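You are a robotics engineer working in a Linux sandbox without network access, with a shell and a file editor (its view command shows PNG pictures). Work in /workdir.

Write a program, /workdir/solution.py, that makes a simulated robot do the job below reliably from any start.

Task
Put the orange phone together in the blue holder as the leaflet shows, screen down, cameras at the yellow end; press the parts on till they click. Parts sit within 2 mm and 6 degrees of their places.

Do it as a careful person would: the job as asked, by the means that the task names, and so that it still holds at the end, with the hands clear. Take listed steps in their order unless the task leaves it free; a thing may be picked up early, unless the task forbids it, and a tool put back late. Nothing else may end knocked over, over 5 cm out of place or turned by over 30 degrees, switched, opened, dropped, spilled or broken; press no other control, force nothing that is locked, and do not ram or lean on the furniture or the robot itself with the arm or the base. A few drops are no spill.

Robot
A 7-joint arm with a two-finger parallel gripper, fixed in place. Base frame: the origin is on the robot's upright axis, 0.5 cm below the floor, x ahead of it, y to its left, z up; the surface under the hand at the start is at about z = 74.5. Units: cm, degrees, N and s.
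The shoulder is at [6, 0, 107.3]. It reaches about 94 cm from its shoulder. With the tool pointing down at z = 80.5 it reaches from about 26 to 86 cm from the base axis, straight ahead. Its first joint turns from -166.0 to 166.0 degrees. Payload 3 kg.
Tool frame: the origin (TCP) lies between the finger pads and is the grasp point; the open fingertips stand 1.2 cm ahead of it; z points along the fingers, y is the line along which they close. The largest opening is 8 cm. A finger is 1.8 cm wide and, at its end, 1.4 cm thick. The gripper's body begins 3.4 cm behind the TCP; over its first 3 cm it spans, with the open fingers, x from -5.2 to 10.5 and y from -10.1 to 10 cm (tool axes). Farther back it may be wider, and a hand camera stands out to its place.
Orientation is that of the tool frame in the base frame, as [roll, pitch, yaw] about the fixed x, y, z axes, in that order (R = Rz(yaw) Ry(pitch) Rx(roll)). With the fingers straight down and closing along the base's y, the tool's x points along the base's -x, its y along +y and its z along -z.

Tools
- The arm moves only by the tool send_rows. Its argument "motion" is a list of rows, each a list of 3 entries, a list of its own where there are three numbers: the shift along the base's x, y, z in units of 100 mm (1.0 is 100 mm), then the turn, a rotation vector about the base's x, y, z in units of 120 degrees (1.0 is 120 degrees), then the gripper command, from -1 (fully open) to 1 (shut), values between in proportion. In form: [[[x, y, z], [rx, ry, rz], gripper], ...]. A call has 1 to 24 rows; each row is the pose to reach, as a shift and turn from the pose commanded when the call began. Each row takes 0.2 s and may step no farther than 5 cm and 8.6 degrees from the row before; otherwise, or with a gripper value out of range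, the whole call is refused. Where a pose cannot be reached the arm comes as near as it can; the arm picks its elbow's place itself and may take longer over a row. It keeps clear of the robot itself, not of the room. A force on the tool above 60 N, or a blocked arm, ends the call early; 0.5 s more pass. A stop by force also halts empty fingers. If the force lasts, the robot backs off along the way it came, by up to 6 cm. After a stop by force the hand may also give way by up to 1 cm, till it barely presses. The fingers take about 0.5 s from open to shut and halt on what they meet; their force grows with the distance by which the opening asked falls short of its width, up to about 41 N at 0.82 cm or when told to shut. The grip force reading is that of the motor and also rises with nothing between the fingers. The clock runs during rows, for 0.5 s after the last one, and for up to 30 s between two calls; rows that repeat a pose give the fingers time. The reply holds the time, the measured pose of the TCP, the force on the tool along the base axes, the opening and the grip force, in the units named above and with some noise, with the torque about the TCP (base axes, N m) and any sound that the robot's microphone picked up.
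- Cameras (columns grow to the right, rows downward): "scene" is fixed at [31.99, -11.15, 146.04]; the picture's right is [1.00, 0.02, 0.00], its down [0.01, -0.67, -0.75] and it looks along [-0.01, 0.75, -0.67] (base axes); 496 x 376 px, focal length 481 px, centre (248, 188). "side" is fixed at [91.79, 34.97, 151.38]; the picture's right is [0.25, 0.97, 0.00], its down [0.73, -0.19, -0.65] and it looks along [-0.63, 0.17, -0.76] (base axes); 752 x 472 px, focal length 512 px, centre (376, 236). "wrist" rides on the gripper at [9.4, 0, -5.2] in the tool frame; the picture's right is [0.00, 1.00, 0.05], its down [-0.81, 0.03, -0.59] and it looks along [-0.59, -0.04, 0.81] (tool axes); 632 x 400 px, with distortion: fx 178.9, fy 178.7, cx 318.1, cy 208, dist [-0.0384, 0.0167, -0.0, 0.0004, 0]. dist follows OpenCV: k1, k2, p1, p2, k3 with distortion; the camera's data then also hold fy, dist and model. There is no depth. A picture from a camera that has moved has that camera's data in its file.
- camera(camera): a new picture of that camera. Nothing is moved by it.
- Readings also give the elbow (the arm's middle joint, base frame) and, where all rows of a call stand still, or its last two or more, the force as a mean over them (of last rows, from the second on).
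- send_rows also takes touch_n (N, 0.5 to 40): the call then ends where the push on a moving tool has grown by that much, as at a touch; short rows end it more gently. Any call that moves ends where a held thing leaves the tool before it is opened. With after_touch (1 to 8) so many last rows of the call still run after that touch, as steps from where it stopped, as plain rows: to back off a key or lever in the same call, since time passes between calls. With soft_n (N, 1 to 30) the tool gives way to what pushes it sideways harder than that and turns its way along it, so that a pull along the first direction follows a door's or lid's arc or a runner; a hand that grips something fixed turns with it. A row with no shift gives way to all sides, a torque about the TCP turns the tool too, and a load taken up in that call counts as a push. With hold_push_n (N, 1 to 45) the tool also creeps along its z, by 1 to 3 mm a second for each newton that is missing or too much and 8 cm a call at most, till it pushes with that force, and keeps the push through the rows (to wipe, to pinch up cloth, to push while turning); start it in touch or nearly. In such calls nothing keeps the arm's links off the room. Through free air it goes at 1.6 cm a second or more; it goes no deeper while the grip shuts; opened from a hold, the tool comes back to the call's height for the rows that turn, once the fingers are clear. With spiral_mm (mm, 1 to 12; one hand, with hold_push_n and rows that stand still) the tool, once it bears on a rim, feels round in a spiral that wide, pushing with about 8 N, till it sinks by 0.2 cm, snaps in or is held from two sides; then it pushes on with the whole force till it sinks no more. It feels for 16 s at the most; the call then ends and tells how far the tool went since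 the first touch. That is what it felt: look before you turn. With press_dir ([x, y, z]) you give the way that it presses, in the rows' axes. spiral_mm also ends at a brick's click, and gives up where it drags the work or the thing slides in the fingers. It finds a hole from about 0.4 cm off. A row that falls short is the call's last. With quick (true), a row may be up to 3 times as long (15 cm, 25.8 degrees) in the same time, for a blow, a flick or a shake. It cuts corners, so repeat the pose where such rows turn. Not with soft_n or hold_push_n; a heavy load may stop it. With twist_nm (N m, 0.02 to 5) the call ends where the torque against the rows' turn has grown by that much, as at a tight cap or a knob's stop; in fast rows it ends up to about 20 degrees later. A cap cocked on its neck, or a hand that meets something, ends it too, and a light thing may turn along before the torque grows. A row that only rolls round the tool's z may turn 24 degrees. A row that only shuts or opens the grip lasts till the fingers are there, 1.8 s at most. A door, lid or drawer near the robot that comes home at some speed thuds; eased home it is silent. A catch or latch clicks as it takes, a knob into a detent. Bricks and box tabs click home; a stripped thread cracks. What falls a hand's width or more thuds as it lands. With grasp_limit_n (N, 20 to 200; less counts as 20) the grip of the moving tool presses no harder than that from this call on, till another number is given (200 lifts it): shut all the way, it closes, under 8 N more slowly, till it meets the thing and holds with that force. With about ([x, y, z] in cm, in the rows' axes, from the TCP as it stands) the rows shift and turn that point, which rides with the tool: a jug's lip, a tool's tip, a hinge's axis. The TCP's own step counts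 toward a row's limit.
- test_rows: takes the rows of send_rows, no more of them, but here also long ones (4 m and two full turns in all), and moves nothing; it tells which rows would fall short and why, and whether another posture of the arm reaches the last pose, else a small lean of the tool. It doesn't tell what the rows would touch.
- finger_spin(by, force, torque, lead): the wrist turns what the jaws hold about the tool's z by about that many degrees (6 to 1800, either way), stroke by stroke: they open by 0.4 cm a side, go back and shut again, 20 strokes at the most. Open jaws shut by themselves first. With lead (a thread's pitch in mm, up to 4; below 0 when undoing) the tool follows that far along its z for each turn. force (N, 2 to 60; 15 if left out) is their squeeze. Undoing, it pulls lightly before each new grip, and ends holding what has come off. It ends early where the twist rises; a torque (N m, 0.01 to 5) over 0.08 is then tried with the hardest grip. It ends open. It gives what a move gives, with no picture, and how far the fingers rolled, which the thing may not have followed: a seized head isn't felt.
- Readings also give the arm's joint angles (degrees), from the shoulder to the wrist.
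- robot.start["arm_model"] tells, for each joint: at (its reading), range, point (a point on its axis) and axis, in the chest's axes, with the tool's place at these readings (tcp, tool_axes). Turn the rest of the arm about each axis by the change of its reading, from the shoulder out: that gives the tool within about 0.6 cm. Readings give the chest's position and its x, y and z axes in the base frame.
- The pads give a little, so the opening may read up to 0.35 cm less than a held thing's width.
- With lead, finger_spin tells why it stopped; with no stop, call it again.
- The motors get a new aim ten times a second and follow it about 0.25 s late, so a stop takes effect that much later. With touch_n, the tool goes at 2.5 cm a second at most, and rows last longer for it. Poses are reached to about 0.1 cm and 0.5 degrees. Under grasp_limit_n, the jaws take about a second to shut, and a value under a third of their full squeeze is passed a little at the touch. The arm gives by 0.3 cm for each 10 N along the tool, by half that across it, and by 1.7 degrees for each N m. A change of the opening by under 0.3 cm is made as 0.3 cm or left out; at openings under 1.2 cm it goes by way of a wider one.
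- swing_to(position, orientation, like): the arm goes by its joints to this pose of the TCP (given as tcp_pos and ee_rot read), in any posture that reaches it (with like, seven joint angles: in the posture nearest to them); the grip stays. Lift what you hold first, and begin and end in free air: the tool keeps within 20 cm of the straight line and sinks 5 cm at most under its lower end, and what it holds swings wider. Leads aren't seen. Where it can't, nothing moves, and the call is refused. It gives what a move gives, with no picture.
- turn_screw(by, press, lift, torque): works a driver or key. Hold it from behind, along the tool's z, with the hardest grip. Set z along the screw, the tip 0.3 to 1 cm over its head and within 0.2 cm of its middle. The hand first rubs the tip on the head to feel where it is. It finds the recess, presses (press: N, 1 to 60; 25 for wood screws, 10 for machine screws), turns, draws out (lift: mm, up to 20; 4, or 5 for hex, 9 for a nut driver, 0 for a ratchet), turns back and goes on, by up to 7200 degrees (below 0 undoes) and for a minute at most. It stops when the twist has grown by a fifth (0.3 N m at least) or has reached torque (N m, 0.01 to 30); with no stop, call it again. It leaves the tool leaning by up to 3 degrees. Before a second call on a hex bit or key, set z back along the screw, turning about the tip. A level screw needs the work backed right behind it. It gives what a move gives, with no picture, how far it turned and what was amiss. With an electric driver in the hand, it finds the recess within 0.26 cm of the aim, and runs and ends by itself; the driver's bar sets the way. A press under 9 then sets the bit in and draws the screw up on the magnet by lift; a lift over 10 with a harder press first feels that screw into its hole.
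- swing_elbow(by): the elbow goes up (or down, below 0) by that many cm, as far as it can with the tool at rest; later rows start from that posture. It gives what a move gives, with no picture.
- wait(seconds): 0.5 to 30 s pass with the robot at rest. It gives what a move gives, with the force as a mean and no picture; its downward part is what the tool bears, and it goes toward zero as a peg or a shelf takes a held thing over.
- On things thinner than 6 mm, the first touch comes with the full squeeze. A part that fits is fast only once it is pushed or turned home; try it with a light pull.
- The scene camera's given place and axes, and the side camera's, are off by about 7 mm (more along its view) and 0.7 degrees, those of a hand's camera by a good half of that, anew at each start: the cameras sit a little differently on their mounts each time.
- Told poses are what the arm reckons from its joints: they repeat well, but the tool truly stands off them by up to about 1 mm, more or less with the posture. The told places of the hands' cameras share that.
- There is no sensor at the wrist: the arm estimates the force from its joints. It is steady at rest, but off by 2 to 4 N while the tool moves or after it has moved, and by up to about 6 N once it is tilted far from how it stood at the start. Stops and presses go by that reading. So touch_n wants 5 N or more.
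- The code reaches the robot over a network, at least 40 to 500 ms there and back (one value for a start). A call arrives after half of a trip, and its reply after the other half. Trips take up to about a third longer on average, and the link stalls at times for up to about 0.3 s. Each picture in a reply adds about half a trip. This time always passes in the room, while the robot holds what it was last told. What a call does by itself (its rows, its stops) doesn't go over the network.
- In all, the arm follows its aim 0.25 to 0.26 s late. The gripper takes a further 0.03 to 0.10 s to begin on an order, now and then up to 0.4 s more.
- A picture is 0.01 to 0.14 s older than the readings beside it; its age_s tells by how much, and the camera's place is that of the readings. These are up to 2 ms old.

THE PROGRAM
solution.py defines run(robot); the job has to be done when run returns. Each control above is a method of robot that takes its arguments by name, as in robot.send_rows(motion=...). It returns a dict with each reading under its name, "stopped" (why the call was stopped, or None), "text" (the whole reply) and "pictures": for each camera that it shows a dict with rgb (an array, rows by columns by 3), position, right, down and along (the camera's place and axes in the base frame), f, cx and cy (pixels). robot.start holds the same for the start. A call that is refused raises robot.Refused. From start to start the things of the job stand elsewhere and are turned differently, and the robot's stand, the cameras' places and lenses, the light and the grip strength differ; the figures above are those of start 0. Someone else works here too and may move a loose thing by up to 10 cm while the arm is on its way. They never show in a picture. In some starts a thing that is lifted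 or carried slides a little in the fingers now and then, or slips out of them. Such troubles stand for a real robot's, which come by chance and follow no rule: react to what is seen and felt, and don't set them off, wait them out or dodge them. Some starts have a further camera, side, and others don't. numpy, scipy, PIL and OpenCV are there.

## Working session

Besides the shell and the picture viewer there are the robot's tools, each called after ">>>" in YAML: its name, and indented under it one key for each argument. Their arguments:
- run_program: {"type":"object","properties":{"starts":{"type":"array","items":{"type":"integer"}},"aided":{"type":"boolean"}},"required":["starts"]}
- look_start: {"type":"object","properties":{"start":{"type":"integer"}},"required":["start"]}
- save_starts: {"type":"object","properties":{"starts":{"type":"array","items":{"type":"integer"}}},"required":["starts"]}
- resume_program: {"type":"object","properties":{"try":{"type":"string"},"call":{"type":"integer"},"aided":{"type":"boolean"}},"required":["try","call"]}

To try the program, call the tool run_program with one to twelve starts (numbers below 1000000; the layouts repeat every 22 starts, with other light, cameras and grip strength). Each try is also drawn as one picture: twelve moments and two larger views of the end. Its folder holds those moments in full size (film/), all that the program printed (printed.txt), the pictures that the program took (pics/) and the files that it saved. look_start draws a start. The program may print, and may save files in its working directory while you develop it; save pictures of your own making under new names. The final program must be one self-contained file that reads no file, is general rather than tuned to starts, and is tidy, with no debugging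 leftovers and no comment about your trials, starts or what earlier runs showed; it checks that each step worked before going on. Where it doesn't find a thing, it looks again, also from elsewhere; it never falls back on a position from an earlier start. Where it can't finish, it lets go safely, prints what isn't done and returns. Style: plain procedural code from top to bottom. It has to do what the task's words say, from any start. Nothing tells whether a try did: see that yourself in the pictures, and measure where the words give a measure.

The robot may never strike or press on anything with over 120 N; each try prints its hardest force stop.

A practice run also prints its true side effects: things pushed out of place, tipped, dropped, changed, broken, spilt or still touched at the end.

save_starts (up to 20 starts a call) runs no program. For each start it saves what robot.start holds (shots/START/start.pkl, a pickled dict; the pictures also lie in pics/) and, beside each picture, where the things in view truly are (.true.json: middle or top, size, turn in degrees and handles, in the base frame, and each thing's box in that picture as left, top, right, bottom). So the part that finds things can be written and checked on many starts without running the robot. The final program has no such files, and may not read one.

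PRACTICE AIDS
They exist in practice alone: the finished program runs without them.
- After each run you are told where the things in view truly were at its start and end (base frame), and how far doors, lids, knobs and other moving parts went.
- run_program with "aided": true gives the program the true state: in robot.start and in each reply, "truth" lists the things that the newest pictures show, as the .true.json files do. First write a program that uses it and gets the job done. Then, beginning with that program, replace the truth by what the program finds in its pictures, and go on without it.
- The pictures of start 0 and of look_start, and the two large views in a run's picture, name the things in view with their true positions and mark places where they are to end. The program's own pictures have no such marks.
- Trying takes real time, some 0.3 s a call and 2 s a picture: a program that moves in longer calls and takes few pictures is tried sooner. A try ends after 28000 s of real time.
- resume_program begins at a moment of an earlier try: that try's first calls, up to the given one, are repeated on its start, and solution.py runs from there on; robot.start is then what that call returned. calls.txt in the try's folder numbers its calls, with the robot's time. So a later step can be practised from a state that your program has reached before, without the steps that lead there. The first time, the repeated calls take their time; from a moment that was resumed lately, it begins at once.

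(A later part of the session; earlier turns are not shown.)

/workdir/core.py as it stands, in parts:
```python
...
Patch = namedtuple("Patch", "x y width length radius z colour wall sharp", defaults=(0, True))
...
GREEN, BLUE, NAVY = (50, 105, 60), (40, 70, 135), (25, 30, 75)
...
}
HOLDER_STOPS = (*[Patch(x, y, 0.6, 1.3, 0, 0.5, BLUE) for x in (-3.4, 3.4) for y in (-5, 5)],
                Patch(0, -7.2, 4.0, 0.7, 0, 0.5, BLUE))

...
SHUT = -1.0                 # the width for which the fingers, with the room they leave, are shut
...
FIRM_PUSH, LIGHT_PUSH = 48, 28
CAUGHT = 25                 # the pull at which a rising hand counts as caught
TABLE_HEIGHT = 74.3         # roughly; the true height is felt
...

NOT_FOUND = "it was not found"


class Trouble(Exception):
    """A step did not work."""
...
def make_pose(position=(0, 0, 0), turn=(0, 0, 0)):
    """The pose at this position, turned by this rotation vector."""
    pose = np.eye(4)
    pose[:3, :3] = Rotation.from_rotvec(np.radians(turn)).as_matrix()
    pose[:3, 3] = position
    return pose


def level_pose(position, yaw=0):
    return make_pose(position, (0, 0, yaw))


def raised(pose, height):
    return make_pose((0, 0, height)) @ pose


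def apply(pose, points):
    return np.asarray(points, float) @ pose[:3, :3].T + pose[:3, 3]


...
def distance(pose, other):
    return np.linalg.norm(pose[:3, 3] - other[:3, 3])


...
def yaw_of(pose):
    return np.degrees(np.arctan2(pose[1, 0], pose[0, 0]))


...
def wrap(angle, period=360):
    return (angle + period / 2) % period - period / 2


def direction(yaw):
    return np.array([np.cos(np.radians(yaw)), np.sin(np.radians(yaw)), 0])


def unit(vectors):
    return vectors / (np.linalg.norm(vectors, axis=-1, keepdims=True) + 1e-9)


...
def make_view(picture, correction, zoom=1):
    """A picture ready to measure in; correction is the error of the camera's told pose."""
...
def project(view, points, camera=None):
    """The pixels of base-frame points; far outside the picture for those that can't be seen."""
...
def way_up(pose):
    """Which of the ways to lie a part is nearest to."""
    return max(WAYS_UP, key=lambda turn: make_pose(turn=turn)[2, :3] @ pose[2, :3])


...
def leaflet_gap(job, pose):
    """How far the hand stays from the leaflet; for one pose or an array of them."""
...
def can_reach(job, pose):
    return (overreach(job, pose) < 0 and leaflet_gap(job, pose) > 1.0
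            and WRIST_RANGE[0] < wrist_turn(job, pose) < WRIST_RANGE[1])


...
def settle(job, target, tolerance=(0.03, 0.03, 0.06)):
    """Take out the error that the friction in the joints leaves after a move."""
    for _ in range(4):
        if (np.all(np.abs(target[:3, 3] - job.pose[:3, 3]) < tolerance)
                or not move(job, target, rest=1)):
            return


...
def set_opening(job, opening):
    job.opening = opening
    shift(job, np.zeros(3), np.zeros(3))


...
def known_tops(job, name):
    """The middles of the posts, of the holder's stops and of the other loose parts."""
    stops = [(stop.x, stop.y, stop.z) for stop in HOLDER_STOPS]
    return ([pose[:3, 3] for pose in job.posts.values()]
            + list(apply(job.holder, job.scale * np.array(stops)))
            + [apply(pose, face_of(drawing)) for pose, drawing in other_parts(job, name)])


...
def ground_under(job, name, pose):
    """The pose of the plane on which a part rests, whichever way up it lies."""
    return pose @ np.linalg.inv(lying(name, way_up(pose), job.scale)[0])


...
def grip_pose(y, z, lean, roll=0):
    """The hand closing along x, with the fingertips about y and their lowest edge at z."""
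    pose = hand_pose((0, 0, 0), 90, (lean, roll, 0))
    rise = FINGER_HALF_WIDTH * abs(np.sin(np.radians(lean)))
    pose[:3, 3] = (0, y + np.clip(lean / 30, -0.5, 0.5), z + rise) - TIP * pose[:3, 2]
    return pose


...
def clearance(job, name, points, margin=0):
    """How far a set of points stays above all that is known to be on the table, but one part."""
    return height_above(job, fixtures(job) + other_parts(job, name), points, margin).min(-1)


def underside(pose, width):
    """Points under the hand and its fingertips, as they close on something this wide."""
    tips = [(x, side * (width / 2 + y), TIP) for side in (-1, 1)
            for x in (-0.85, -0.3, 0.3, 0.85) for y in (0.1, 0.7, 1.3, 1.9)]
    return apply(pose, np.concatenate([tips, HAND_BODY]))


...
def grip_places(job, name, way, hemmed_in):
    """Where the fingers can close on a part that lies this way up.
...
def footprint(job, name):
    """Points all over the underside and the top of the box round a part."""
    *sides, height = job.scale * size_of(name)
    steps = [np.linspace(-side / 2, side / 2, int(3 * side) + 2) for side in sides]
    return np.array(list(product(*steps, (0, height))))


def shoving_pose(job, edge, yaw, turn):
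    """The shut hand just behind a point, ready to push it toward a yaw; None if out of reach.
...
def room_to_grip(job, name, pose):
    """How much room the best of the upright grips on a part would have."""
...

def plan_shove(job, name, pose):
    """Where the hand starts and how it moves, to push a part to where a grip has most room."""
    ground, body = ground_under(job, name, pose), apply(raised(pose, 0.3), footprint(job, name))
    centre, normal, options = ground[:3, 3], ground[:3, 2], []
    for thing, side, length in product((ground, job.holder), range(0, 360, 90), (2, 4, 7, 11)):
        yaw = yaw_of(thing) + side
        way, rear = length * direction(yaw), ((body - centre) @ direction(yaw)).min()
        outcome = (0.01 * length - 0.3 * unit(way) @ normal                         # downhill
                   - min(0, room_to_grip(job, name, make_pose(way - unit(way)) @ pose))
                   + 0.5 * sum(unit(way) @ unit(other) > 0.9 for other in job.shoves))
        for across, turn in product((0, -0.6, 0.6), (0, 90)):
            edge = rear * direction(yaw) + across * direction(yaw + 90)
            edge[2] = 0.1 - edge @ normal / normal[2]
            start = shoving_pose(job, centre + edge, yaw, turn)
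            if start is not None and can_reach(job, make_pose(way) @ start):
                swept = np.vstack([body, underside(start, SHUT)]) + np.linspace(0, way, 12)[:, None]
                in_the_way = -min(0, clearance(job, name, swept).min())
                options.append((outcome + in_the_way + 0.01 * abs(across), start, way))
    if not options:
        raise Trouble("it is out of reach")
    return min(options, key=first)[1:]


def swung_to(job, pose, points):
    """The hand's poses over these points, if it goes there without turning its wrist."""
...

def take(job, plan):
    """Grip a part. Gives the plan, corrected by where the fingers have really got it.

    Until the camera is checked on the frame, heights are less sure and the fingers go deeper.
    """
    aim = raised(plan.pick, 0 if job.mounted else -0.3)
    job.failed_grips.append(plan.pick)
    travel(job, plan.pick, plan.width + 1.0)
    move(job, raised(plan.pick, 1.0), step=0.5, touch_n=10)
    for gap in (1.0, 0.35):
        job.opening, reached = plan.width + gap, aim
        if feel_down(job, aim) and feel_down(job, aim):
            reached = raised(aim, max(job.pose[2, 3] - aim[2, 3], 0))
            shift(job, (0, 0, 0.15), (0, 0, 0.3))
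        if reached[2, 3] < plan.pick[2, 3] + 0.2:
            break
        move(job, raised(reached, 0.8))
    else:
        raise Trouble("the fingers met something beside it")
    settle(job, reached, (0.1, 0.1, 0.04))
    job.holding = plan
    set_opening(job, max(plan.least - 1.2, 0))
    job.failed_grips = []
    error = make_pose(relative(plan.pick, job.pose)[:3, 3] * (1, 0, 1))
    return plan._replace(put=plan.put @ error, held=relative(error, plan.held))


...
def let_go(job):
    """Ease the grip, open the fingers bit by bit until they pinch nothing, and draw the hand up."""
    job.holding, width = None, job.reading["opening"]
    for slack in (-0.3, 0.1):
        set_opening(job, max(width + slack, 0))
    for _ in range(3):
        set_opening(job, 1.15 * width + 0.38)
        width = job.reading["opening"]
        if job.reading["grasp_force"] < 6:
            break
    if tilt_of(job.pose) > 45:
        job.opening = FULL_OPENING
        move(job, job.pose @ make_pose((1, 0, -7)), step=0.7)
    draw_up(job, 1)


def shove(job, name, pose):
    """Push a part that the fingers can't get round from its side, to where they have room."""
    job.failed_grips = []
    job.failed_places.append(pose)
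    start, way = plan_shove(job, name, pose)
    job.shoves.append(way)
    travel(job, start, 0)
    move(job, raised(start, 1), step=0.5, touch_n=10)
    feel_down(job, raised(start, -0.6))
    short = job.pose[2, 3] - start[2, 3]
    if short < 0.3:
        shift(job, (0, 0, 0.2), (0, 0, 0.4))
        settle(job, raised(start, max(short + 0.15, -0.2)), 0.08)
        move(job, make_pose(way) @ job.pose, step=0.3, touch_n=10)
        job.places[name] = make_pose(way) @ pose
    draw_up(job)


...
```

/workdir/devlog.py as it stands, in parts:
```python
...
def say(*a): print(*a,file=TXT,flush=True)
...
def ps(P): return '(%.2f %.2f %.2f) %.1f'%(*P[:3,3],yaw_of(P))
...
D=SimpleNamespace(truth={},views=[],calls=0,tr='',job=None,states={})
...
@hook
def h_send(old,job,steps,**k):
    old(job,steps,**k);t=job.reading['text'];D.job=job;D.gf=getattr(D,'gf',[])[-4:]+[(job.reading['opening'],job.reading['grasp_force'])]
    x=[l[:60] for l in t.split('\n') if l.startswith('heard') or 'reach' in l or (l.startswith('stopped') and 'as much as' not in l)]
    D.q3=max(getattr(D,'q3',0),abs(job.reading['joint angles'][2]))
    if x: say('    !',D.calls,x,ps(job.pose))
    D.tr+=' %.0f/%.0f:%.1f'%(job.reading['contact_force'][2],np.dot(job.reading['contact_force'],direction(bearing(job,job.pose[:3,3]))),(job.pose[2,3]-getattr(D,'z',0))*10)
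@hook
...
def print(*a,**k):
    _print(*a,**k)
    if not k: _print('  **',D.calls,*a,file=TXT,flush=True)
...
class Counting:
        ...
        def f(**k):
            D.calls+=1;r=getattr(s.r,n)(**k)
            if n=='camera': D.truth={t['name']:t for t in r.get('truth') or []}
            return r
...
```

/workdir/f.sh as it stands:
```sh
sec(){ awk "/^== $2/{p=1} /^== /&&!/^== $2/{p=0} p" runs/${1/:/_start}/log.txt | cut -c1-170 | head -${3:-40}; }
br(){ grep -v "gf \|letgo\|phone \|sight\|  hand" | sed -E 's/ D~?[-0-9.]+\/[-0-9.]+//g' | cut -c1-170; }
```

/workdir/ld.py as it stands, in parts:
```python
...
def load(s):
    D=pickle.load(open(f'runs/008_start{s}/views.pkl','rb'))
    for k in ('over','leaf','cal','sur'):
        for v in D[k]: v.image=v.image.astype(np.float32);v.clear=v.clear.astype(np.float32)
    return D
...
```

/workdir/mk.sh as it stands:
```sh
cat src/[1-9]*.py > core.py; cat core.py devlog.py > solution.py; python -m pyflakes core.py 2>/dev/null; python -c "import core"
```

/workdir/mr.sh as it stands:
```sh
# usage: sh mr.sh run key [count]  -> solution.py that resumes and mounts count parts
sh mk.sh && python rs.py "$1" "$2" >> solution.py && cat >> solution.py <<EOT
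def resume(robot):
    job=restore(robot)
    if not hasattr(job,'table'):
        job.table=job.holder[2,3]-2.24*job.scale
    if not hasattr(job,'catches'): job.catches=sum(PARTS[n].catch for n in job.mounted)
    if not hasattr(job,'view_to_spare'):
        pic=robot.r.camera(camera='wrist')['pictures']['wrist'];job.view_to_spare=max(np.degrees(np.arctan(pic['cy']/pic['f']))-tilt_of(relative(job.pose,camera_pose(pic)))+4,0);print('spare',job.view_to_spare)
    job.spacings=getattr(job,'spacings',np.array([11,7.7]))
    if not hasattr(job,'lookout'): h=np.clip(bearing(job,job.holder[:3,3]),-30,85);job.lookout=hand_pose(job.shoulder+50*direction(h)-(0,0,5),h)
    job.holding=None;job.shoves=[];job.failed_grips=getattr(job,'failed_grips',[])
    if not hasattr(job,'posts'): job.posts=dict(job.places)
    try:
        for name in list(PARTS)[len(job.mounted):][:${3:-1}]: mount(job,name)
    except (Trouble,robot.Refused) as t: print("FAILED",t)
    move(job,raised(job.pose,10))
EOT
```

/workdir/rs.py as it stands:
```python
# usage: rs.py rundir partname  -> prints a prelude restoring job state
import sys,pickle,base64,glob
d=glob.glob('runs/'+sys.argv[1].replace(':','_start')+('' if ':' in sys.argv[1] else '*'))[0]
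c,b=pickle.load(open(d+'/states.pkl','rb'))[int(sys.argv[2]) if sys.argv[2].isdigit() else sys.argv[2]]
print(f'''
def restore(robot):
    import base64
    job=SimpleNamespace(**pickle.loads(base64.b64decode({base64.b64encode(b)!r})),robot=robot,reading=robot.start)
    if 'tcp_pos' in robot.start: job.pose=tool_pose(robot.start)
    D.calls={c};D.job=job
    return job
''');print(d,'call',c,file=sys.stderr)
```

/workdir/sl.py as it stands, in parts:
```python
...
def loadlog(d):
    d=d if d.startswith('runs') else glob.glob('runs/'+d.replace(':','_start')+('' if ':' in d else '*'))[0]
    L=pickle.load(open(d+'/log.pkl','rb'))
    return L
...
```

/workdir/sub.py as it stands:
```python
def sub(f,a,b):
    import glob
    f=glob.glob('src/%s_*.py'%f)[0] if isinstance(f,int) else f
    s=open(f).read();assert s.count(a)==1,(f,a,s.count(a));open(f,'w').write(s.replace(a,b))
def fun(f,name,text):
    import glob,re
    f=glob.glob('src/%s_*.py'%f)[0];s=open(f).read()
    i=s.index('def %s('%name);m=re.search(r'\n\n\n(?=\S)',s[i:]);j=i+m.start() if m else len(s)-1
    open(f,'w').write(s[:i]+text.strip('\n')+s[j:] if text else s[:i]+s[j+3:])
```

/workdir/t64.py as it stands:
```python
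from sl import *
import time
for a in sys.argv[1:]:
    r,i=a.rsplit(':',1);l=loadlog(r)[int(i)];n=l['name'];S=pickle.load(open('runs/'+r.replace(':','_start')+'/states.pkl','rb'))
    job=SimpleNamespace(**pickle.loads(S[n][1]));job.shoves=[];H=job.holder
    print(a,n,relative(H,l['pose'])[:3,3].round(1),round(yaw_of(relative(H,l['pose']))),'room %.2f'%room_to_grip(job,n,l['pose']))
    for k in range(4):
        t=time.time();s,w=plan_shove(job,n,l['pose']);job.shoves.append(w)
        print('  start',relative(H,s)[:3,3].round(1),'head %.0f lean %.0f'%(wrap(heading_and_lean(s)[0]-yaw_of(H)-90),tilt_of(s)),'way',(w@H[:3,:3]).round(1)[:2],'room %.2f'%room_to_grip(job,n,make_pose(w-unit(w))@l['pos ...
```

```bash
cd /workdir && python - <<'E'
from sub import *
fun(7,'room_to_grip','''
def tightness(job, name, pose):
    """How much room the best of the upright grips on a part would lack, also at the leaflet."""
    ground, places = ground_under(job, name, pose), grip_places(job, name, way_up(pose), True)
    picks = np.array([level_pose(ground[:3, 3], yaw_of(ground) + turn) @ grip_pose(y, z, 0)
                      for turn, y, z, _, _ in places])
    *_, widths, least = np.transpose(places)
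    room = clearance(job, name, np.array(list(map(underside, picks, widths))), 0.4)
    return (np.maximum(0, -room) + np.maximum(0, 1 - leaflet_gap(job, picks)) / 4
            + 0.3 * (widths - least)).min()
''')
sub(7,"                   - min(0, room_to_grip(job, name, make_pose(way - unit(way)) @ pose))\n","                   + tightness(job, name, make_pose(way - unit(way)) @ pose)\n")
E
sh mk.sh; sed -i 's/room_to_grip/tightness/g' t64.py; python t64.py 065:3008:68 065:3010:87 065:3007:317 065:3010:342 065:3010:854
```

```text
065:3008:68 main board [ 7.1  3.7 -1.7] -9 room 0.69
  start [ 7.1  7.3 -0.4] head 0 lean 10 way [-0. -4.] room 0.00 0.6s
  start [ 7.7 -0.2 -0.2] head 0 lean 0 way [0. 4.] room 0.55 0.6s
  start [ 7.1  7.3 -0.4] head 0 lean 10 way [-0. -4.] room 0.00 0.6s
  start [ 7.7 -0.2 -0.2] head 0 lean 0 way [0. 4.] room 0.55 0.6s
065:3010:87 earpiece [ 5.6  5.  -2.3] -3 room 0.83
  start [ 6.2  6.7 -0.9] head 0 lean 10 way [  0. -11.] room 0.00 0.8s
  start [ 6.2  6.7 -0.9] head 0 lean 10 way [  0. -11.] room 0.00 0.8s
  start [ 6.2  3.1 -1. ] head 0 lean 0 way [0. 2.] room 1.04 0.8s
  start [ 6.2  6.7 -0.9] head 0 lean 10 way [  0. -11.] room 0.00 0.8s
065:3007:317 vibration motor [23.6 -5.8 -1.3] 46 room 0.00
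  start [22.2 -7.3 -0.5] head -44 lean 0 way [1.4 1.4] room 0.00 0.7s
  start [25.  -4.4 -0.5] head -44 lean 0 way [-1.4 -1.4] room 0.00 0.7s
  start [21.8 -4.1 -0.5] head -44 lean 0 way [ 1.4 -1.4] room 0.00 0.7s
  start [21.4 -5.8 -0.5] head 90 lean 0 way [ 2. -0.] room 0.00 0.7s
065:3010:342 vibration motor [ 5.6  4.9 -1.7] 89 room 0.86
  start [ 6.2  6.5 -0.9] head 0 lean 10 way [  0. -11.] room 0.00 0.7s
  start [ 6.2  6.5 -0.9] head 0 lean 10 way [  0. -11.] room 0.00 0.7s
  start [ 6.2  3.5 -1. ] head -0 lean 0 way [0. 2.] room 1.07 0.7s
  start [ 6.2  6.5 -0.9] head 0 lean 10 way [  0. -11.] room 0.00 0.7s
065:3010:854 lens cover [10.7  5.3 -1.5] -4 room 0.47
  start [ 6.9  5.1 -0.5] head -0 lean 0 way [11. -0.] room 0.00 0.7s
  start [10.6  2.8 -0.1] head -4 lean 0 way [0.1 2. ] room 0.47 0.7s
  start [14.   4.4  0. ] head 86 lean 25 way [-2.   0.1] room 0.47 0.7s
  start [10.3  7.1 -0.5] head -4 lean 30 way [-0.5 -7. ] room 0.00 0.7s
```

```bash
cd /workdir && python - <<'E'
from sub import *
sub(7,'''    for thing, side, length in product((ground, job.holder), range(0, 360, 90), (2, 4, 7, 11)):
        yaw = yaw_of(thing) + side
''','''    for yaw, length in product(yaw_of(job.holder) + np.arange(0, 360, 22.5), (2, 4, 7)):
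''')
sub(7,'apply(raised(pose, 0.3), footprint(job, name))\n    centre','apply(raised(pose, 0.2), footprint(job, name))\n    centre')
sub(7,'''        outcome = (0.01 * length - 0.3 * unit(way) @ normal                         # downhill
''','''        askew, downhill = abs(wrap(yaw - yaw_of(ground), 90)), unit(way) @ normal
        outcome = (0.02 * length + 0.002 * askew - 0.3 * downhill
''')
sub(1,'''                Patch(0, -7.2, 4.0, 0.7, 0, 0.5, BLUE))''','''                *[Patch(x, 0, 1.4, 1.6, 0, -1.75, BLUE) for x in (-4.8, 4.8)],
                Patch(0, -7.2, 4.0, 0.7, 0, 0.5, BLUE))''')
E
sed -i 's/HOLDER_STOPS/HOLDER_LUGS/g' src/*.py; python - <<'E'
from sub import *
sub(6,'''the holder's stops and of the other loose parts."""
    stops = [(stop.x, stop.y, stop.z) for stop in HOLDER_LUGS]''','''the holder's lugs and of the other loose parts."""
    lugs = [(lug.x, lug.y, lug.z) for lug in HOLDER_LUGS]''')
sub(6,'np.array(stops)','np.array(lugs)')
sub('mr.sh',"job.shoves=[];","job.shoves=[];job.failed_places=[];job.bare_spots=BARE;")
sub('rs.py',"print(f'''","import numpy as np,zlib\nB=pickle.load(open(d+'/states.pkl','rb')).get('bare')\nif B is None: B=next((a[4] for a in pickle.load(open('set.pkl','rb')) if a[0]==sys.argv[1]),np.zeros((0,3)))\nB=np.int16(np.round(np.float32(B)*5));B=B[np.argsort(-B[:,2])];B=B[np.unique(B[:,:2],axis=0,return_index=True)[1]]\nprint(f'''\nimport zlib,base64\nBARE=np.frombuffer(zlib.decompress(base64.b64decode({base64.b64encode(zlib.compress(B.tobytes()))!r})),np.int16).reshape(-1,3)/5")
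E
sh mk.sh; python t64.py 065:3008:68 065:3010:87 065:3010:854; python -c "
import pickle
for r in (3008,3010):
    S=pickle.load(open('runs/065_start%d/states.pkl'%r,'rb'));print([k for k in S if isinstance(k,int)][:14])"; sh mr.sh 065:3010 526
```

```text
065:3008:68 main board [ 7.1  3.7 -1.7] -9 room 0.69
  start [ 7.1  7.3 -0.4] head 0 lean 10 way [-0. -4.] room 0.00 0.9s
  start [ 6.1 -0.3 -0.4] head -22 lean 0 way [1.5 3.7] room 0.33 0.9s
  start [ 7.1  7.3 -0.4] head 0 lean 10 way [-0. -4.] room 0.00 0.9s
  start [ 6.1 -0.3 -0.4] head -22 lean 0 way [1.5 3.7] room 0.33 0.9s
065:3010:87 earpiece [ 5.6  5.  -2.3] -3 room 0.83
  start [ 6.2  6.7 -0.9] head 0 lean 10 way [ 0. -2.] room 0.62 1.0s
  start [ 6.2  3.1 -1. ] head 0 lean 0 way [0. 2.] room 1.04 1.1s
  start [ 6.2  6.7 -0.9] head 0 lean 10 way [ 0. -2.] room 0.62 1.1s
  start [ 6.2  3.1 -1. ] head 0 lean 0 way [0. 2.] room 1.04 1.1s
065:3010:854 lens cover [10.7  5.3 -1.5] -4 room 0.47
  start [10.7  2.7 -0. ] head -0 lean 0 way [0. 2.] room 0.47 0.8s
  start [14.3  3.6 -0.2] head -22 lean 0 way [-1.8  0.8] room 0.47 0.8s
  start [ 7.1  3.6 -0.1] head 22 lean 0 way [1.8 0.8] room 0.47 0.8s
  start [ 6.8  6.  -0.5] head -22 lean 5 way [ 1.8 -0.8] room 0.47 0.8s
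[142, 163, 192, 213, 238, 303, 323, 353, 381, 409, 423, 451, 479, 507]
[139, 156, 173, 194, 220, 243, 303, 322, 368, 397, 419, 446, 491, 499]Traceback (most recent call last):
  File "/workdir/rs.py", line 4, in <module>
    c,b=pickle.load(open(d+'/states.pkl','rb'))[int(sys.argv[2]) if sys.argv[2].isdigit() else sys.argv[2]]
        ~~~~~~~~~~~~~~~~~~~~~~~~~~~~~~~~~~~~~~~^^^^^^^^^^^^^^^^^^^^^^^^^^^^^^^^^^^^^^^^^^^^^^^^^^^^^^^^^^^^
KeyError: 526
```

```bash
cd /workdir && python - <<'E'
from sub import *
fun(7,'plan_shove','''
def plan_shove(job, name, pose):
    """Where the hand starts and how it moves, to push a part to where a grip has most room."""
    ground, body = ground_under(job, name, pose), apply(raised(pose, 0.2), footprint(job, name))
    centre, normal, options = ground[:3, 3], ground[:3, 2], []
    in_vain = [unit(way) for place, way in job.shoves if distance(place, pose) < 1]
    for yaw, length in product(yaw_of(job.holder) + np.arange(0, 360, 15), (2, 4, 7)):
        ahead, left = direction(yaw), direction(yaw + 90)
        askew, downhill = abs(wrap(yaw - yaw_of(ground), 90)), ahead @ normal
        outcome = (0.02 * length + 0.002 * askew - 0.3 * downhill
                   + 1.5 * tightness(job, name, make_pose((length - 1) * ahead) @ pose)
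                   + sum(ahead @ other > 0.9 for other in in_vain))
        for turn, across in [*product([0], (-1, -0.5, 0, 0.5, 1)), *product([90], (-0.5, 0, 0.5))]:
            edge, way = ((body - centre) @ ahead).min() * ahead + across * left, length * ahead
            edge[2] = 0.1 - edge @ normal / normal[2]
            start = shoving_pose(job, centre + edge, yaw, turn)
            if start is not None and can_reach(job, make_pose(way) @ start):
                swept = np.vstack([body, underside(start, SHUT)]) + np.linspace(0, way, 12)[:, None]
                in_the_way = -min(0, clearance(job, name, swept).min())
                options.append((outcome + in_the_way + 0.05 * abs(across), start, way))
    if not options:
        raise Trouble("it is out of reach")
    return min(options, key=first)[1:]
''')
sub(7,"    job.shoves.append(way)\n","    job.shoves.append((pose, way))\n")
sub('t64.py',"job.shoves.append(w)","job.shoves.append((l['pose'],w))")
E
sh mk.sh; python t64.py 065:3008:68 065:3010:87 065:3010:854; python -c "
import pickle
for r in (3010,):
    S=pickle.load(open('runs/065_start%d/states.pkl'%r,'rb'));print([k for k in S if isinstance(k,int)][13:17])"; sh mr.sh 065:3008 323
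```

```text
065:3008:68 main board [ 7.1  3.7 -1.7] -9 room 0.69
  start [ 7.1  7.3 -0.4] head 0 lean 10 way [-0. -4.] room 0.00 1.8s
  start [ 4.6 -0.3 -0.5] head -45 lean 0 way [2.8 2.8] room 0.09 1.8s
  start [ 5.7  0.2 -0.5] head -15 lean 0 way [1.  3.9] room 0.35 1.8s
  start [9.3 6.8 0.2] head -30 lean 25 way [-1.  -1.7] room 0.33 1.8s
065:3010:87 earpiece [ 5.6  5.  -2.3] -3 room 0.83
  start [ 6.1  6.7 -0.9] head 0 lean 10 way [ 0. -2.] room 0.62 1.7s
  start [ 6.1  3.1 -1. ] head 0 lean 0 way [0. 2.] room 1.04 1.7s
  start [ 6.1  6.7 -0.9] head 0 lean 10 way [ 0. -2.] room 0.62 1.8s
  start [ 4.9  2.9 -1. ] head -30 lean 0 way [1.  1.7] room 1.02 1.8s
065:3010:854 lens cover [10.7  5.3 -1.5] -4 room 0.47
  start [10.7  2.7 -0. ] head -0 lean 0 way [0. 2.] room 0.47 1.4s
  start [9.2 2.5 0.2] head -30 lean 0 way [1.  1.7] room 0.47 1.3s
  start [12.5  7.  -0.6] head -15 lean 30 way [-1.8 -6.8] room 0.00 1.3s
  start [11.9  2.1  0.3] head 30 lean 0 way [-1.   1.7] room 0.47 1.4s
[499, 521, 563, 595]runs/065_start3008 call 323
```

>>> resume_program:
  try: "065_start3008"
  call: 323
  aided: true

```text
start 3008: the program ran to its end; ended at 891 s after 124 calls; force stops 1, the hardest at 98 N; side effects: none; picture: runs/068_start3008/film.png
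truly, at the start (base frame, cm): screen frame middle [21.1, 69.1, 75.6], turned 174.0 degrees; orange flex strip middle [47.5, 46.1, 75.7], turned -45.0 degrees; green main board middle [45.5, 54.2, 75.6], turned -13.0 degrees; blue charge board middle [39.3, 47.8, 75.6], turned 115.0 degrees; black earpiece middle [55.6, 45.9, 75.6], turned -45.0 degrees; silver memory module middle [48.2, 37.8, 75.6], turned 139.0 degrees; copper heat spreader middle [63.8, 37.5, 75.5], turned -15.0 degrees; large black camera middle [51.7, 42.0, 75.7], turned -45.0 degrees; small gold camera middle [56.0, 37.8, 75.7], turned -45.0 degrees; round vibration motor middle [56.1, 29.6, 75.6], turned 132.0 degrees; white loudspeaker middle [59.5, 42.1, 75.6], turned 134.0 degrees; yellow-edged battery middle [9.8, 73.3, 75.5], turned 24.0 degrees; charging coil middle [10.9, 64.2, 75.4], turned -6.0 degrees; orange back shell middle [0.3, 69.3, 75.5], turned 8.0 degrees; lens cover middle [52.3, 33.7, 75.6], turned 101.0 degrees; round fingerprint reader middle [60.2, 33.4, 75.6], turned -27.0 degrees
truly, at the end (base frame, cm): screen frame middle [35.8, 62.1, 76.1], turned -39.0 degrees; orange flex strip middle [47.5, 46.0, 75.7], turned -44.0 degrees; green main board middle [38.3, 65.2, 76.3], turned -39.0 degrees; blue charge board middle [32.6, 58.2, 76.4], turned -39.0 degrees; black earpiece middle [55.5, 45.9, 75.6], turned -44.0 degrees; silver memory module middle [48.1, 37.7, 75.6], turned 139.0 degrees; copper heat spreader middle [63.8, 37.4, 75.5], turned -15.0 degrees; large black camera middle [51.7, 41.9, 75.7], turned -44.0 degrees; small gold camera middle [56.0, 37.7, 75.7], turned -44.0 degrees; round vibration motor middle [56.1, 29.5, 75.6], turned 132.0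 degrees; white loudspeaker middle [59.4, 42.0, 75.6], turned 134.0 degrees; yellow-edged battery middle [9.8, 73.3, 75.5], turned 24.0 degrees; charging coil middle [10.9, 64.2, 75.4], turned -5.0 degrees; orange back shell middle [0.3, 69.3, 75.5], turned 8.0 degrees; lens cover middle [52.3, 33.6, 75.6], turned 101.0 degrees; round fingerprint reader middle [60.3, 33.3, 75.6], turned -26.0 degrees
main board: it is not in the fingers
```

```bash
cd /workdir && . ./f.sh; br < $(ls -d runs/* | tail -1)/log.txt | cut -c1-150 | head -40
```

```text
== main board call 323 t 620.0 q3 0
  loc 1  U0.10/0.24 U~1.19/0.86 (43.16 60.06 74.07) -45.0 tilt 8   T[43.0, 60.1] -45/8 z[73.7, 74.8]
  loc 2  U1.05/0.77 U~1.27/0.91 (43.08 60.08 74.02) -44.6 tilt 8   T[43.0, 60.1] -45/8 z[73.7, 74.8]
  take 350 off -1.0 1.8 3.1 open 3.23/4.13 lean 8 wrist -103
  ** 354 main board: it is not in the fingers
  loc 4  U0.94/0.73 U~1.17/0.84 (44.18 61.57 74.02) -44.5 tilt 8   T[44.1, 61.6] -45/8 z[73.7, 74.7]
  loc 5  U1.03/0.78 U~1.23/0.88 (44.18 61.57 74.00) -44.4 tilt 7   T[44.1, 61.6] -45/8 z[73.7, 74.7]
  SHOVE 378 (44.18 61.57 74.00) -44.4 -> (40.95 59.21 74.00) -44.4  -0/-1:806.4 1/0:769.1 -0/-0:752.8 -2/-1:756.7 -0/1:758.5 0/0:807.1
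  loc 7  U0.99/0.72 U~1.13/0.80 (42.66 59.84 74.04) -49.2 tilt 8   T[42.6, 59.9] -49/8 z[73.7, 74.8]
  loc 8  U1.09/0.78 U~1.26/0.90 (42.69 59.84 73.98) -49.1 tilt 7   T[42.6, 59.9] -49/8 z[73.7, 74.8]
  take 397 off -0.3 -0.4 -0.1 open 3.95/4.13 lean 9 wrist -107
  loc 10  U1.17/0.84 U~1.16/0.84 (27.96 47.58 73.63) -38.2 tilt 0   T[27.9, 47.5] -38/0 z[73.7, 74.0]
  take 422 off -1.0 -0.2 0.4 open 4.94/5.07 lean 0 wrist -14
  seat main board: 1.23/0.78 0.4 -0.1 0.6 0.0 T 1.2 -0.2 0.0 0
  touch 440 0.6 lean 0
    ! 443 ['heard: snap'] (38.38 65.21 77.58) -129.1
  push 445  8/0:0.4 16/-1:0.2 21/1:-0.8 31/0:-0.9 -1/-2:0.4
cpu 68.74460856
```

```bash
cd /workdir && python - <<'E'
from sub import *
sub('devlog.py',"""def h_send(old,job,steps,**k):
    old(job,steps,**k);t=job.reading['text'];""","""def h_send(old,job,steps,**k):
    try: old(job,steps,**k)
    finally: sent(job)
def sent(job):
    t=job.reading['text'];""")
sub('devlog.py',"    if x: say('    !',D.calls,x,ps(job.pose))","    if x: say('    !',D.calls,x,ps(job.pose))\n    if 'passed its limit' in t: import traceback;say('    FORCE',t[t.index('passed its limit'):][:60],job.reading['opening'],[f.name for f in traceback.extract_stack() if f.name[:2] not in('h_','<l')][-6:-1])")
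E
sh mr.sh 065:3008 323; cat >> solution.py <<'E'
@hook
def h_let_go(old,job):
    old(job);raise job.robot.Refused('x')
E
```

```text
runs/065_start3008 call 323
```

>>> resume_program:
  try: "065_start3008"
  call: 323
  aided: true

```text
start 3008: the program ran to its end; ended at 690 s after 32 calls; force stops 1, the hardest at 73 N; side effects: none; picture: runs/069_start3008/film.png
truly, at the start (base frame, cm): screen frame middle [21.1, 69.1, 75.6], turned 174.0 degrees; orange flex strip middle [47.5, 46.1, 75.7], turned -45.0 degrees; green main board middle [45.5, 54.2, 75.6], turned -13.0 degrees; blue charge board middle [39.3, 47.8, 75.6], turned 115.0 degrees; black earpiece middle [55.6, 45.9, 75.6], turned -45.0 degrees; silver memory module middle [48.2, 37.8, 75.6], turned 139.0 degrees; copper heat spreader middle [63.8, 37.5, 75.5], turned -15.0 degrees; large black camera middle [51.7, 42.0, 75.7], turned -45.0 degrees; small gold camera middle [56.0, 37.8, 75.7], turned -45.0 degrees; round vibration motor middle [56.1, 29.6, 75.6], turned 132.0 degrees; white loudspeaker middle [59.5, 42.1, 75.6], turned 134.0 degrees; yellow-edged battery middle [9.8, 73.3, 75.5], turned 24.0 degrees; charging coil middle [10.9, 64.2, 75.4], turned -6.0 degrees; orange back shell middle [0.3, 69.3, 75.5], turned 8.0 degrees; lens cover middle [52.3, 33.7, 75.6], turned 101.0 degrees; round fingerprint reader middle [60.2, 33.4, 75.6], turned -27.0 degrees
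truly, at the end (base frame, cm): screen frame middle [35.8, 62.1, 76.1], turned -39.0 degrees; orange flex strip middle [47.5, 46.1, 75.7], turned -45.0 degrees; green main board middle [43.4, 60.7, 74.2], turned -44.0 degrees; blue charge board middle [32.7, 58.2, 76.4], turned -39.0 degrees; black earpiece middle [55.6, 45.9, 75.6], turned -45.0 degrees; silver memory module middle [48.2, 37.8, 75.6], turned 139.0 degrees; copper heat spreader middle [63.8, 37.5, 75.5], turned -15.0 degrees; large black camera middle [51.7, 42.0, 75.7], turned -45.0 degrees; small gold camera middle [56.0, 37.7, 75.7], turned -45.0 degrees; round vibration motor middle [56.1, 29.6, 75.6], turned 132.0 degrees; white loudspeaker middle [59.5, 42.1, 75.6], turned 134.0 degrees; yellow-edged battery middle [9.8, 73.3, 75.5], turned 24.0 degrees; charging coil middle [10.9, 64.2, 75.4], turned -5.0 degrees; orange back shell middle [0.3, 69.3, 75.5], turned 8.0 degrees; lens cover middle [52.3, 33.7, 75.6], turned 101.0 degrees; round fingerprint reader middle [60.3, 33.4, 75.6], turned -27.0 degrees
FAILED x
```

```bash
cd /workdir && . ./f.sh; cat $(ls -d runs/* | tail -1)/log.txt | cut -c1-190 | head -40
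```

```text
== main board call 323 t 620.0 q3 0
  phone 0 -0.0 -0.2 0.01 share 0.76
  loc 1  U0.09/0.22 D0.06/0.09 U~1.18/0.85 D~-0.22/-0.04 (43.13 60.06 74.08) -45.2 tilt 9   T[43.0, 60.1] -45/8 z[73.7, 74.8]
  loc 2  U1.05/0.77 D0.20/0.38 U~1.29/0.93 D~0.36/0.54 (43.10 60.08 74.03) -44.8 tilt 8   T[43.0, 60.1] -45/8 z[73.7, 74.8]
    ! 350 ['stopped in row 1: the force on the tool passed its limit at '] (42.65 60.04 75.34) 135.8
    FORCE passed its limit at 73 N (the readings are from after the st 3.66 ['mount', 'carry', 'take', 'set_opening', 'shift']
  take 350 off -1.5 -1.1 2.9 open 3.66/4.13 lean 8 wrist -103
  letgo 350 35.7 189.6 3.9 [0.3, -2.1, -0.3]
   gf [(3.37, 1.1), (3.78, 0.8), (4.58, 0.1), (4.58, 0.1)]
  ** 354 FAILED x
cpu 20.425778612
```

```bash
cd /workdir && python - <<'E'
from sub import *
sub(7,'''    settle(job, reached, (0.1, 0.1, 0.04))
    job.holding = plan
    set_opening(job, max(plan.least - 1.2, 0))
''','''    settle(job, reached, (0.1, 0.1, 0.04))
    close_on(job, plan)
''')
sub(7,'''def take(job, plan):''','''def close_on(job, plan):
    """Shut the fingers on a part; bit by bit, as one of them may come up against a fixed thing."""
    for opening in np.arange(job.opening - 0.5, max(plan.least - 0.8, 0), -0.5):
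        set_opening(job, opening)
        if np.hypot(*job.reading["contact_force"][:2]) > CAUGHT:
            raise Trouble(HEMMED_IN)
    job.holding = plan
    set_opening(job, max(plan.least - 1.2, 0))


def take(job, plan):''')
sub(7,'''Trouble("the fingers met something beside it")''','Trouble(HEMMED_IN)')
sub(2,'''NOT_FOUND = "it was not found"
''','''NOT_FOUND = "it was not found"
HEMMED_IN = "the fingers met something beside it"
''')
sub(2,"# the pull at which a rising hand counts as caught","# the force at which the hand counts as caught on something")
sub(7,'''    for slack in (-0.3, 0.1):
        set_opening(job, max(width + slack, 0))''','''    for slack in (-0.3, 0.1):
        set_opening(job, max(width + slack, job.opening))''')
E
sh mr.sh 065:3010 521
```

```text
runs/065_start3010 call 521
```

>>> resume_program:
  try: "065_start3010"
  call: 521
  aided: true

```text
start 3010: the program ran to its end; ended at 1083 s after 237 calls; force stops 0; side effects: none; picture: runs/070_start3010/film.png
truly, at the start (base frame, cm): screen frame middle [15.4, 70.0, 75.9], turned -14.0 degrees; orange flex strip middle [39.8, 47.2, 75.7], turned 122.0 degrees; green main board middle [39.7, 56.8, 75.5], turned -36.0 degrees; blue charge board middle [32.9, 48.6, 75.7], turned 134.0 degrees; black earpiece middle [49.4, 50.0, 75.6], turned -37.0 degrees; silver memory module middle [53.5, 46.5, 75.5], turned 108.0 degrees; copper heat spreader middle [58.9, 43.5, 75.5], turned 129.0 degrees; large black camera middle [45.7, 44.9, 75.7], turned 150.0 degrees; small gold camera middle [50.4, 41.8, 75.7], turned -37.0 degrees; round vibration motor middle [51.4, 33.2, 75.6], turned -34.0 degrees; white loudspeaker middle [42.8, 40.6, 75.6],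 turned -60.0 degrees; yellow-edged battery middle [7.0, 76.9, 75.8], turned -179.0 degrees; charging coil middle [3.9, 67.6, 75.7], turned 6.0 degrees; orange back shell middle [-5.7, 72.9, 75.9], turned -30.0 degrees; lens cover middle [47.1, 37.0, 75.6], turned -1.0 degrees; round fingerprint reader middle [55.0, 38.4, 75.6], turned -48.0 degrees
truly, at the end (base frame, cm): screen frame middle [26.9, 64.4, 76.5], turned -33.0 degrees; orange flex strip middle [26.2, 63.4, 76.9], turned 148.0 degrees; green main board middle [29.2, 68.1, 76.7], turned -33.0 degrees; blue charge board middle [23.9, 59.7, 76.8], turned -33.0 degrees; black earpiece middle [31.3, 68.2, 77.0], turned -33.0 degrees; silver memory module middle [53.4, 46.4, 75.5], turned 108.0 degrees; copper heat spreader middle [58.8, 43.4, 75.5], turned 129.0 degrees; large black camera middle [45.6, 44.8, 75.7], turned 150.0 degrees; small gold camera middle [50.4, 41.7, 75.7], turned -37.0 degrees; round vibration motor middle [51.4, 33.1, 75.6], turned -33.0 degrees; white loudspeaker middle [42.7, 40.5, 75.6], turned -60.0 degrees; yellow-edged battery middle [7.0, 76.9, 75.8], turned -179.0 degrees; charging coil middle [3.9, 67.6, 75.7], turned 6.0 degrees; orange back shell middle [-5.7, 72.9, 75.9], turned -30.0 degrees; lens cover middle [47.0, 36.9, 75.6], turned -1.0 degrees; round fingerprint reader middle [55.0, 38.3, 75.6], turned -48.0 degrees
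earpiece: the fingers met something beside it
earpiece: the fingers met something beside it
earpiece: the fingers met something beside it
earpiece: the fingers met something beside it
```

```bash
cd /workdir && . ./f.sh; br < $(ls -d runs/* | tail -1)/log.txt | cut -c1-150 | head -40
```

```text
== earpiece call 521 t 739.4 q3 0
  loc 1  U0.68/0.50 x0.33/0.30 y0.56/0.51 U~0.34/0.34 (33.77 69.92 77.52) -31.3 tilt 0   T[34.3, 65.7] -36/0 z[73.9, 74.3]
  loc 2  U0.48/0.42 x0.46/0.43 y0.36/0.32 U~0.66/0.45 (31.99 74.01 75.56) -60.6 tilt 28   T[34.3, 65.7] -36/0 z[73.9, 74.3]
  loc 4  U1.58/1.07 x0.13/0.10 y0.72/0.67 (34.28 65.69 73.84) -35.7 tilt 0   T[34.3, 65.7] -36/0 z[73.9, 74.3]
  SHOVE 548 (34.28 65.69 73.84) -35.7 -> (33.20 64.00 73.84) -35.7  2/-0:803.0 1/-0:762.9 2/-2:752.3 2/-1:756.5 2/0:753.6 2/0:753.8 2/-2:803.5
  loc 6  U1.57/1.07 x0.43/0.35 y0.69/0.64 (33.47 64.44 73.84) -32.9 tilt 0   T[33.5, 64.4] -33/0 z[73.9, 74.3]
  take 568 off -0.3 0.8 14.2 open 1.30/0.93 lean 15 wrist 80
  ** 572 earpiece: the fingers met something beside it
  loc 8  U1.50/1.01 x0.22/0.13 y0.59/0.54 (33.51 64.46 73.84) -32.5 tilt 0   T[33.5, 64.4] -33/0 z[73.9, 74.3]
  take 596 off 0.1 0.5 11.9 open 1.70/1.30 lean 26 wrist 96
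  ** 600 earpiece: the fingers met something beside it
  loc 10  U1.55/1.03 x0.19/0.09 y0.58/0.53 (33.47 64.42 73.84) -33.1 tilt 0   T[33.5, 64.4] -33/0 z[73.9, 74.3]
  take 624 off 0.5 0.6 13.3 open 1.90/1.58 lean 15 wrist 110
  ** 628 earpiece: the fingers met something beside it
  loc 12  U1.49/0.98 x0.22/0.12 y0.47/0.43 (33.49 64.42 73.84) -33.2 tilt 0   T[33.5, 64.4] -33/0 z[73.9, 74.3]
  SHOVE 648 (33.49 64.42 73.84) -33.2 -> (33.31 60.43 73.84) -33.2  1/0:826.0 0/2:771.7 2/-1:763.5 2/1:767.6 4/1:766.8 5/-0:766.0 8/1:765.9 7/4:765.8 
  loc 14  U0.28/0.29 x0.55/0.50 y0.16/0.11 U~0.52/0.46 (31.22 63.29 74.31) 57.2 tilt 90   T[33.5, 64.4] -33/0 z[73.9, 74.3]
  loc 15  U1.43/0.94 x0.27/0.24 y0.53/0.49 (33.50 64.44 73.84) -33.2 tilt 0   T[33.5, 64.4] -33/0 z[73.9, 74.3]
  loc 16  U1.44/0.95 x0.03/-0.00 y0.50/0.45 (33.48 64.45 73.84) -33.1 tilt 0   T[33.5, 64.4] -33/0 z[73.9, 74.3]
  take 676 off 0.3 0.4 14.6 open 1.26/0.93 lean 15 wrist 80
  ** 680 earpiece: the fingers met something beside it
  loc 18  U1.46/0.94 x0.15/0.12 y0.42/0.38 (33.49 64.46 73.84) -32.8 tilt 0   T[33.5, 64.4] -33/0 z[73.9, 74.3]
  take 710 off -1.4 -2.7 2.9 open 0.78/1.30 lean 26 wrist 96
  loc 20  U1.61/1.11 x0.44/0.56 y0.67/0.77 (22.79 47.00 73.84) -17.3 tilt 0   T[22.8, 47.0] -17/0 z[73.9, 74.3]
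  take 735 off -0.3 0.5 0.1 open 1.41/1.55 lean 0 wrist 2
  seat earpiece: 1.45/0.77 -0.8 0.2 1.1 0.1 T -1.3 -0.0 0.0 0
  touch 752 1.1 lean 0
    ! 754 ['heard: snap'] (31.38 68.20 78.44) -122.3
  push 756  10/-1:0.7 16/0:-0.6 23/2:-0.8 1/-1:0.3
cpu 33.31293293
```

```bash
cd /workdir && sed -n 556,570p runs/070_start3010/calls.txt | tr '\n' ';'; cat > solution.py <<'E'
def run(robot):
    print(robot.start['text'][:500])
    for c in ('wrist','scene','side'):
        try: robot.camera(camera=c)
        except Exception as e: print(e)
E
```

```text
556 785.2 s camera;557 788.9 s send_rows;558 789.0 s camera;559 793.1 s send_rows;560 795.9 s send_rows;561 797.3 s send_rows;562 798.7 s send_rows;563 799.6 s send_rows;564 800.4 s send_rows;565 803.0 s send_rows;566 804.4 s send_rows;567 805.4 s send_rows;568 806.2 s send_rows;569 807.2 s send_rows;570 808.1 s send_rows;
```

>>> resume_program:
  try: "070_start3010"
  call: 566

```text
start 3010: the program ran to its end; ended at 805 s after 3 calls; force stops 0; side effects: the hand isn't clear of ph ear; picture: runs/071_start3010/film.png
truly, at the start (base frame, cm): screen frame middle [15.4, 70.0, 75.9], turned -14.0 degrees; orange flex strip middle [39.8, 47.2, 75.7], turned 122.0 degrees; green main board middle [39.7, 56.8, 75.5], turned -36.0 degrees; blue charge board middle [32.9, 48.6, 75.7], turned 134.0 degrees; black earpiece middle [49.4, 50.0, 75.6], turned -37.0 degrees; silver memory module middle [53.5, 46.5, 75.5], turned 108.0 degrees; copper heat spreader middle [58.9, 43.5, 75.5], turned 129.0 degrees; large black camera middle [45.7, 44.9, 75.7], turned 150.0 degrees; small gold camera middle [50.4, 41.8, 75.7], turned -37.0 degrees; round vibration motor middle [51.4, 33.2,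 75.6], turned -34.0 degrees; white loudspeaker middle [42.8, 40.6, 75.6], turned -60.0 degrees; yellow-edged battery middle [7.0, 76.9, 75.8], turned -179.0 degrees; charging coil middle [3.9, 67.6, 75.7], turned 6.0 degrees; orange back shell middle [-5.7, 72.9, 75.9], turned -30.0 degrees; lens cover middle [47.1, 37.0, 75.6], turned -1.0 degrees; round fingerprint reader middle [55.0, 38.4, 75.6], turned -48.0 degrees
truly, at the end (base frame, cm): screen frame middle [26.9, 64.4, 76.5], turned -33.0 degrees; orange flex strip middle [26.3, 63.4, 76.9], turned 147.0 degrees; green main board middle [29.3, 68.1, 76.7], turned -33.0 degrees; blue charge board middle [23.9, 59.7, 76.8], turned -33.0 degrees; black earpiece middle [33.5, 64.4, 74.1], turned -33.0 degrees; silver memory module middle [53.4, 46.4, 75.5], turned 108.0 degrees; copper heat spreader middle [58.8, 43.4, 75.5], turned 129.0 degrees; large black camera middle [45.6, 44.8, 75.7], turned 150.0 degrees; small gold camera middle [50.4, 41.7, 75.7], turned -37.0 degrees; round vibration motor middle [51.4, 33.1, 75.6], turned -33.0 degrees; white loudspeaker middle [42.7, 40.5, 75.6], turned -60.0 degrees; yellow-edged battery middle [7.0, 76.9, 75.8], turned -179.0 degrees; charging coil middle [3.9, 67.6, 75.7], turned 6.0 degrees; orange back shell middle [-5.7, 72.9, 75.9], turned -30.0 degrees; lens cover middle [47.0, 36.9, 75.6], turned -1.0 degrees; round fingerprint reader middle [55.0, 38.3, 75.6], turned -48.0 degrees
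t: 804.4
tcp_pos: [33.2, 64.17, 75.63]
ee_rot: [-165.0, 3.2, -32.5]
contact_force: [0.1, -1.2, 3.2]
moment: [0.02, 0.09, 0.17]
opening: 1.3
grasp_force: 0.0
joint angles: [45.7, 51.8, 20.8, 98.5, -39.5, 20.5, -54.4]
elbow: [24.61, 23.19, 120.78]
joints allow a turn about the tool's z of: [230.0, -170.0]
chest position: [-0.0, -0.02, 107.31]
chest axes: [[1.0, 0.0, 0.0], [0.0, 1.0, 0.0], [0.0, 0.0, 1.0]]
stopped in row 4: the force on the tool changed by as much as was asked; the commanded pose n
```

```bash
cd /workdir && ls runs/071_start3010/pics | tail -8; python - <<'E'
import cv2,glob,numpy as np,json
from core import *
fs=sorted(glob.glob('runs/071_start3010/pics/*.png'))[-3:];T=[]
for f in fs:
    im=cv2.imread(f);j=json.load(open(f[:-4]+'.json'))
    j=j.get('camera',j) if isinstance(j.get('camera'),dict) else j
    try:
        v=make_view(dict(j,rgb=im),np.eye(4));c=project(v,np.array([33.2,64.2,77.]))
    except Exception as e: print(e,j.keys());c=np.array(im.shape[1::-1])/2
    k=1.5 if 'wrist' in f else 3.5;T.append(cv2.warpAffine(im,np.array([[k,0,300-k*c[0]],[0,k,250-k*c[1]]]),(600,500),flags=cv2.INTER_CUBIC))
cv2.imwrite('v/a.png',np.hstack(T))
E
```

```text
617_wrist.json
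617_wrist.png
618_scene.json
618_scene.png
619_side.json
619_side.png
```

View /workdir/v/a.png

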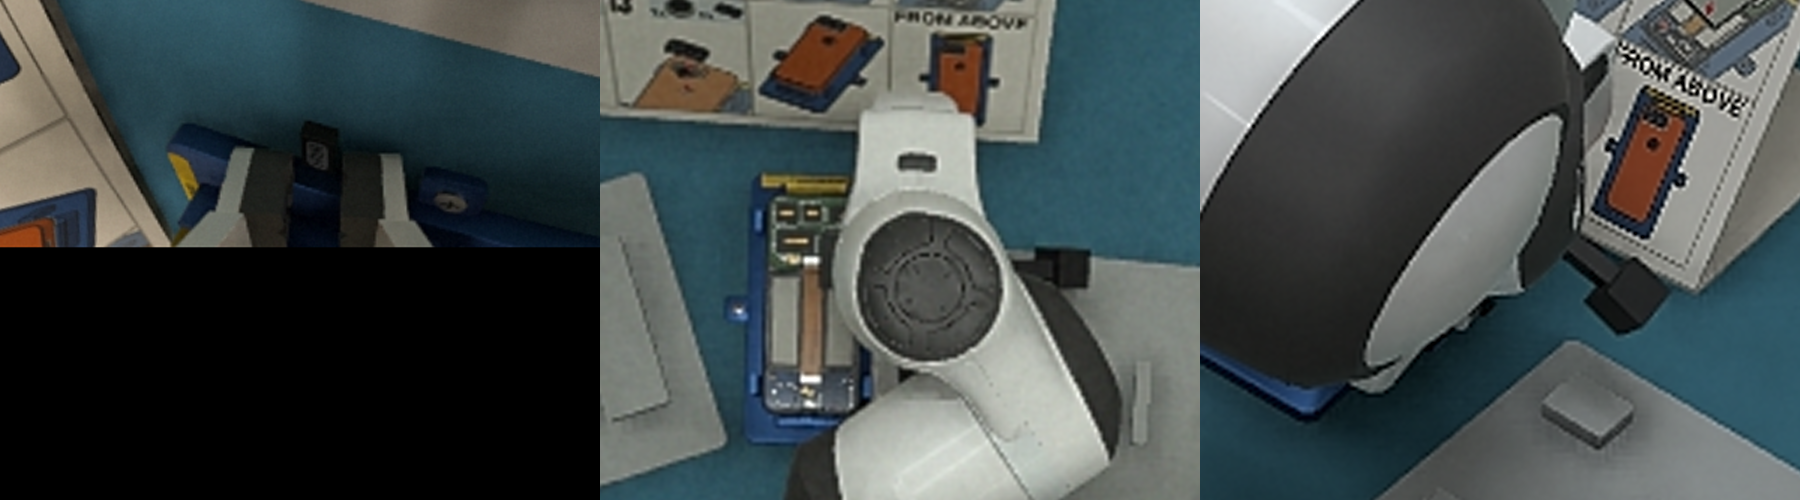

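```bash
cd /workdir && python - <<'E'
from sl import *
for r,i in ((3006,86),(3011,64),(3009,181),(3012,177),(3010,443),(3013,80),(3014,152),(3007,384)):
    L=loadlog('065:%d'%r);S=pickle.load(open('runs/065_start%d/states.pkl'%r,'rb'))
    print(r,L[i]['name'],max(k for k in S if isinstance(k,int) and k<L[i]['call']))
E
grep -c . runs/065_start3014/log.txt; grep -n "LOST" runs/065*/log.txt | cut -c1-120; cat >> f.sh <<'E'
ll(){ br < $(ls -d runs/* | tail -1)/log.txt | grep -v "touch\|push\|snap" | cut -c1-140 | head -${1:-30}; }
E
```

```text
3006 main board 338
3011 main board 357
3009 charging coil 1360
3012 charging coil 1477
3010 vibration motor 2502
3013 flex strip 478
3014 vibration motor 1206
3007 vibration motor 2362
593
runs/065_start3006/log.txt:153:  LOST main board  T[55.9, 43.5] -59/36 z[73.5, 76.8]
runs/065_start3010/log.txt:761:  LOST vibration motor  T[24.1, 46.5] 70/90 z[73.6, 75.3]
runs/065_start3011/log.txt:146:  LOST main board  T[65.7, 32.2] -70/41 z[74.0, 78.1]
runs/065_start3012/log.txt:443:  LOST charging coil  T[21.5, 62.2] 147/9 z[76.6, 78.2]
runs/065_start3013/log.txt:219:  LOST flex strip  T[61.0, 29.8] -60/83 z[74.9, 76.3]
runs/065_start3014/log.txt:453:  LOST vibration motor  T[31.4, 52.6] -114/90 z[74.3, 76.0]
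```

```bash
cd /workdir && sh mr.sh 065:3006 338
```

```text
runs/065_start3006 call 338
```

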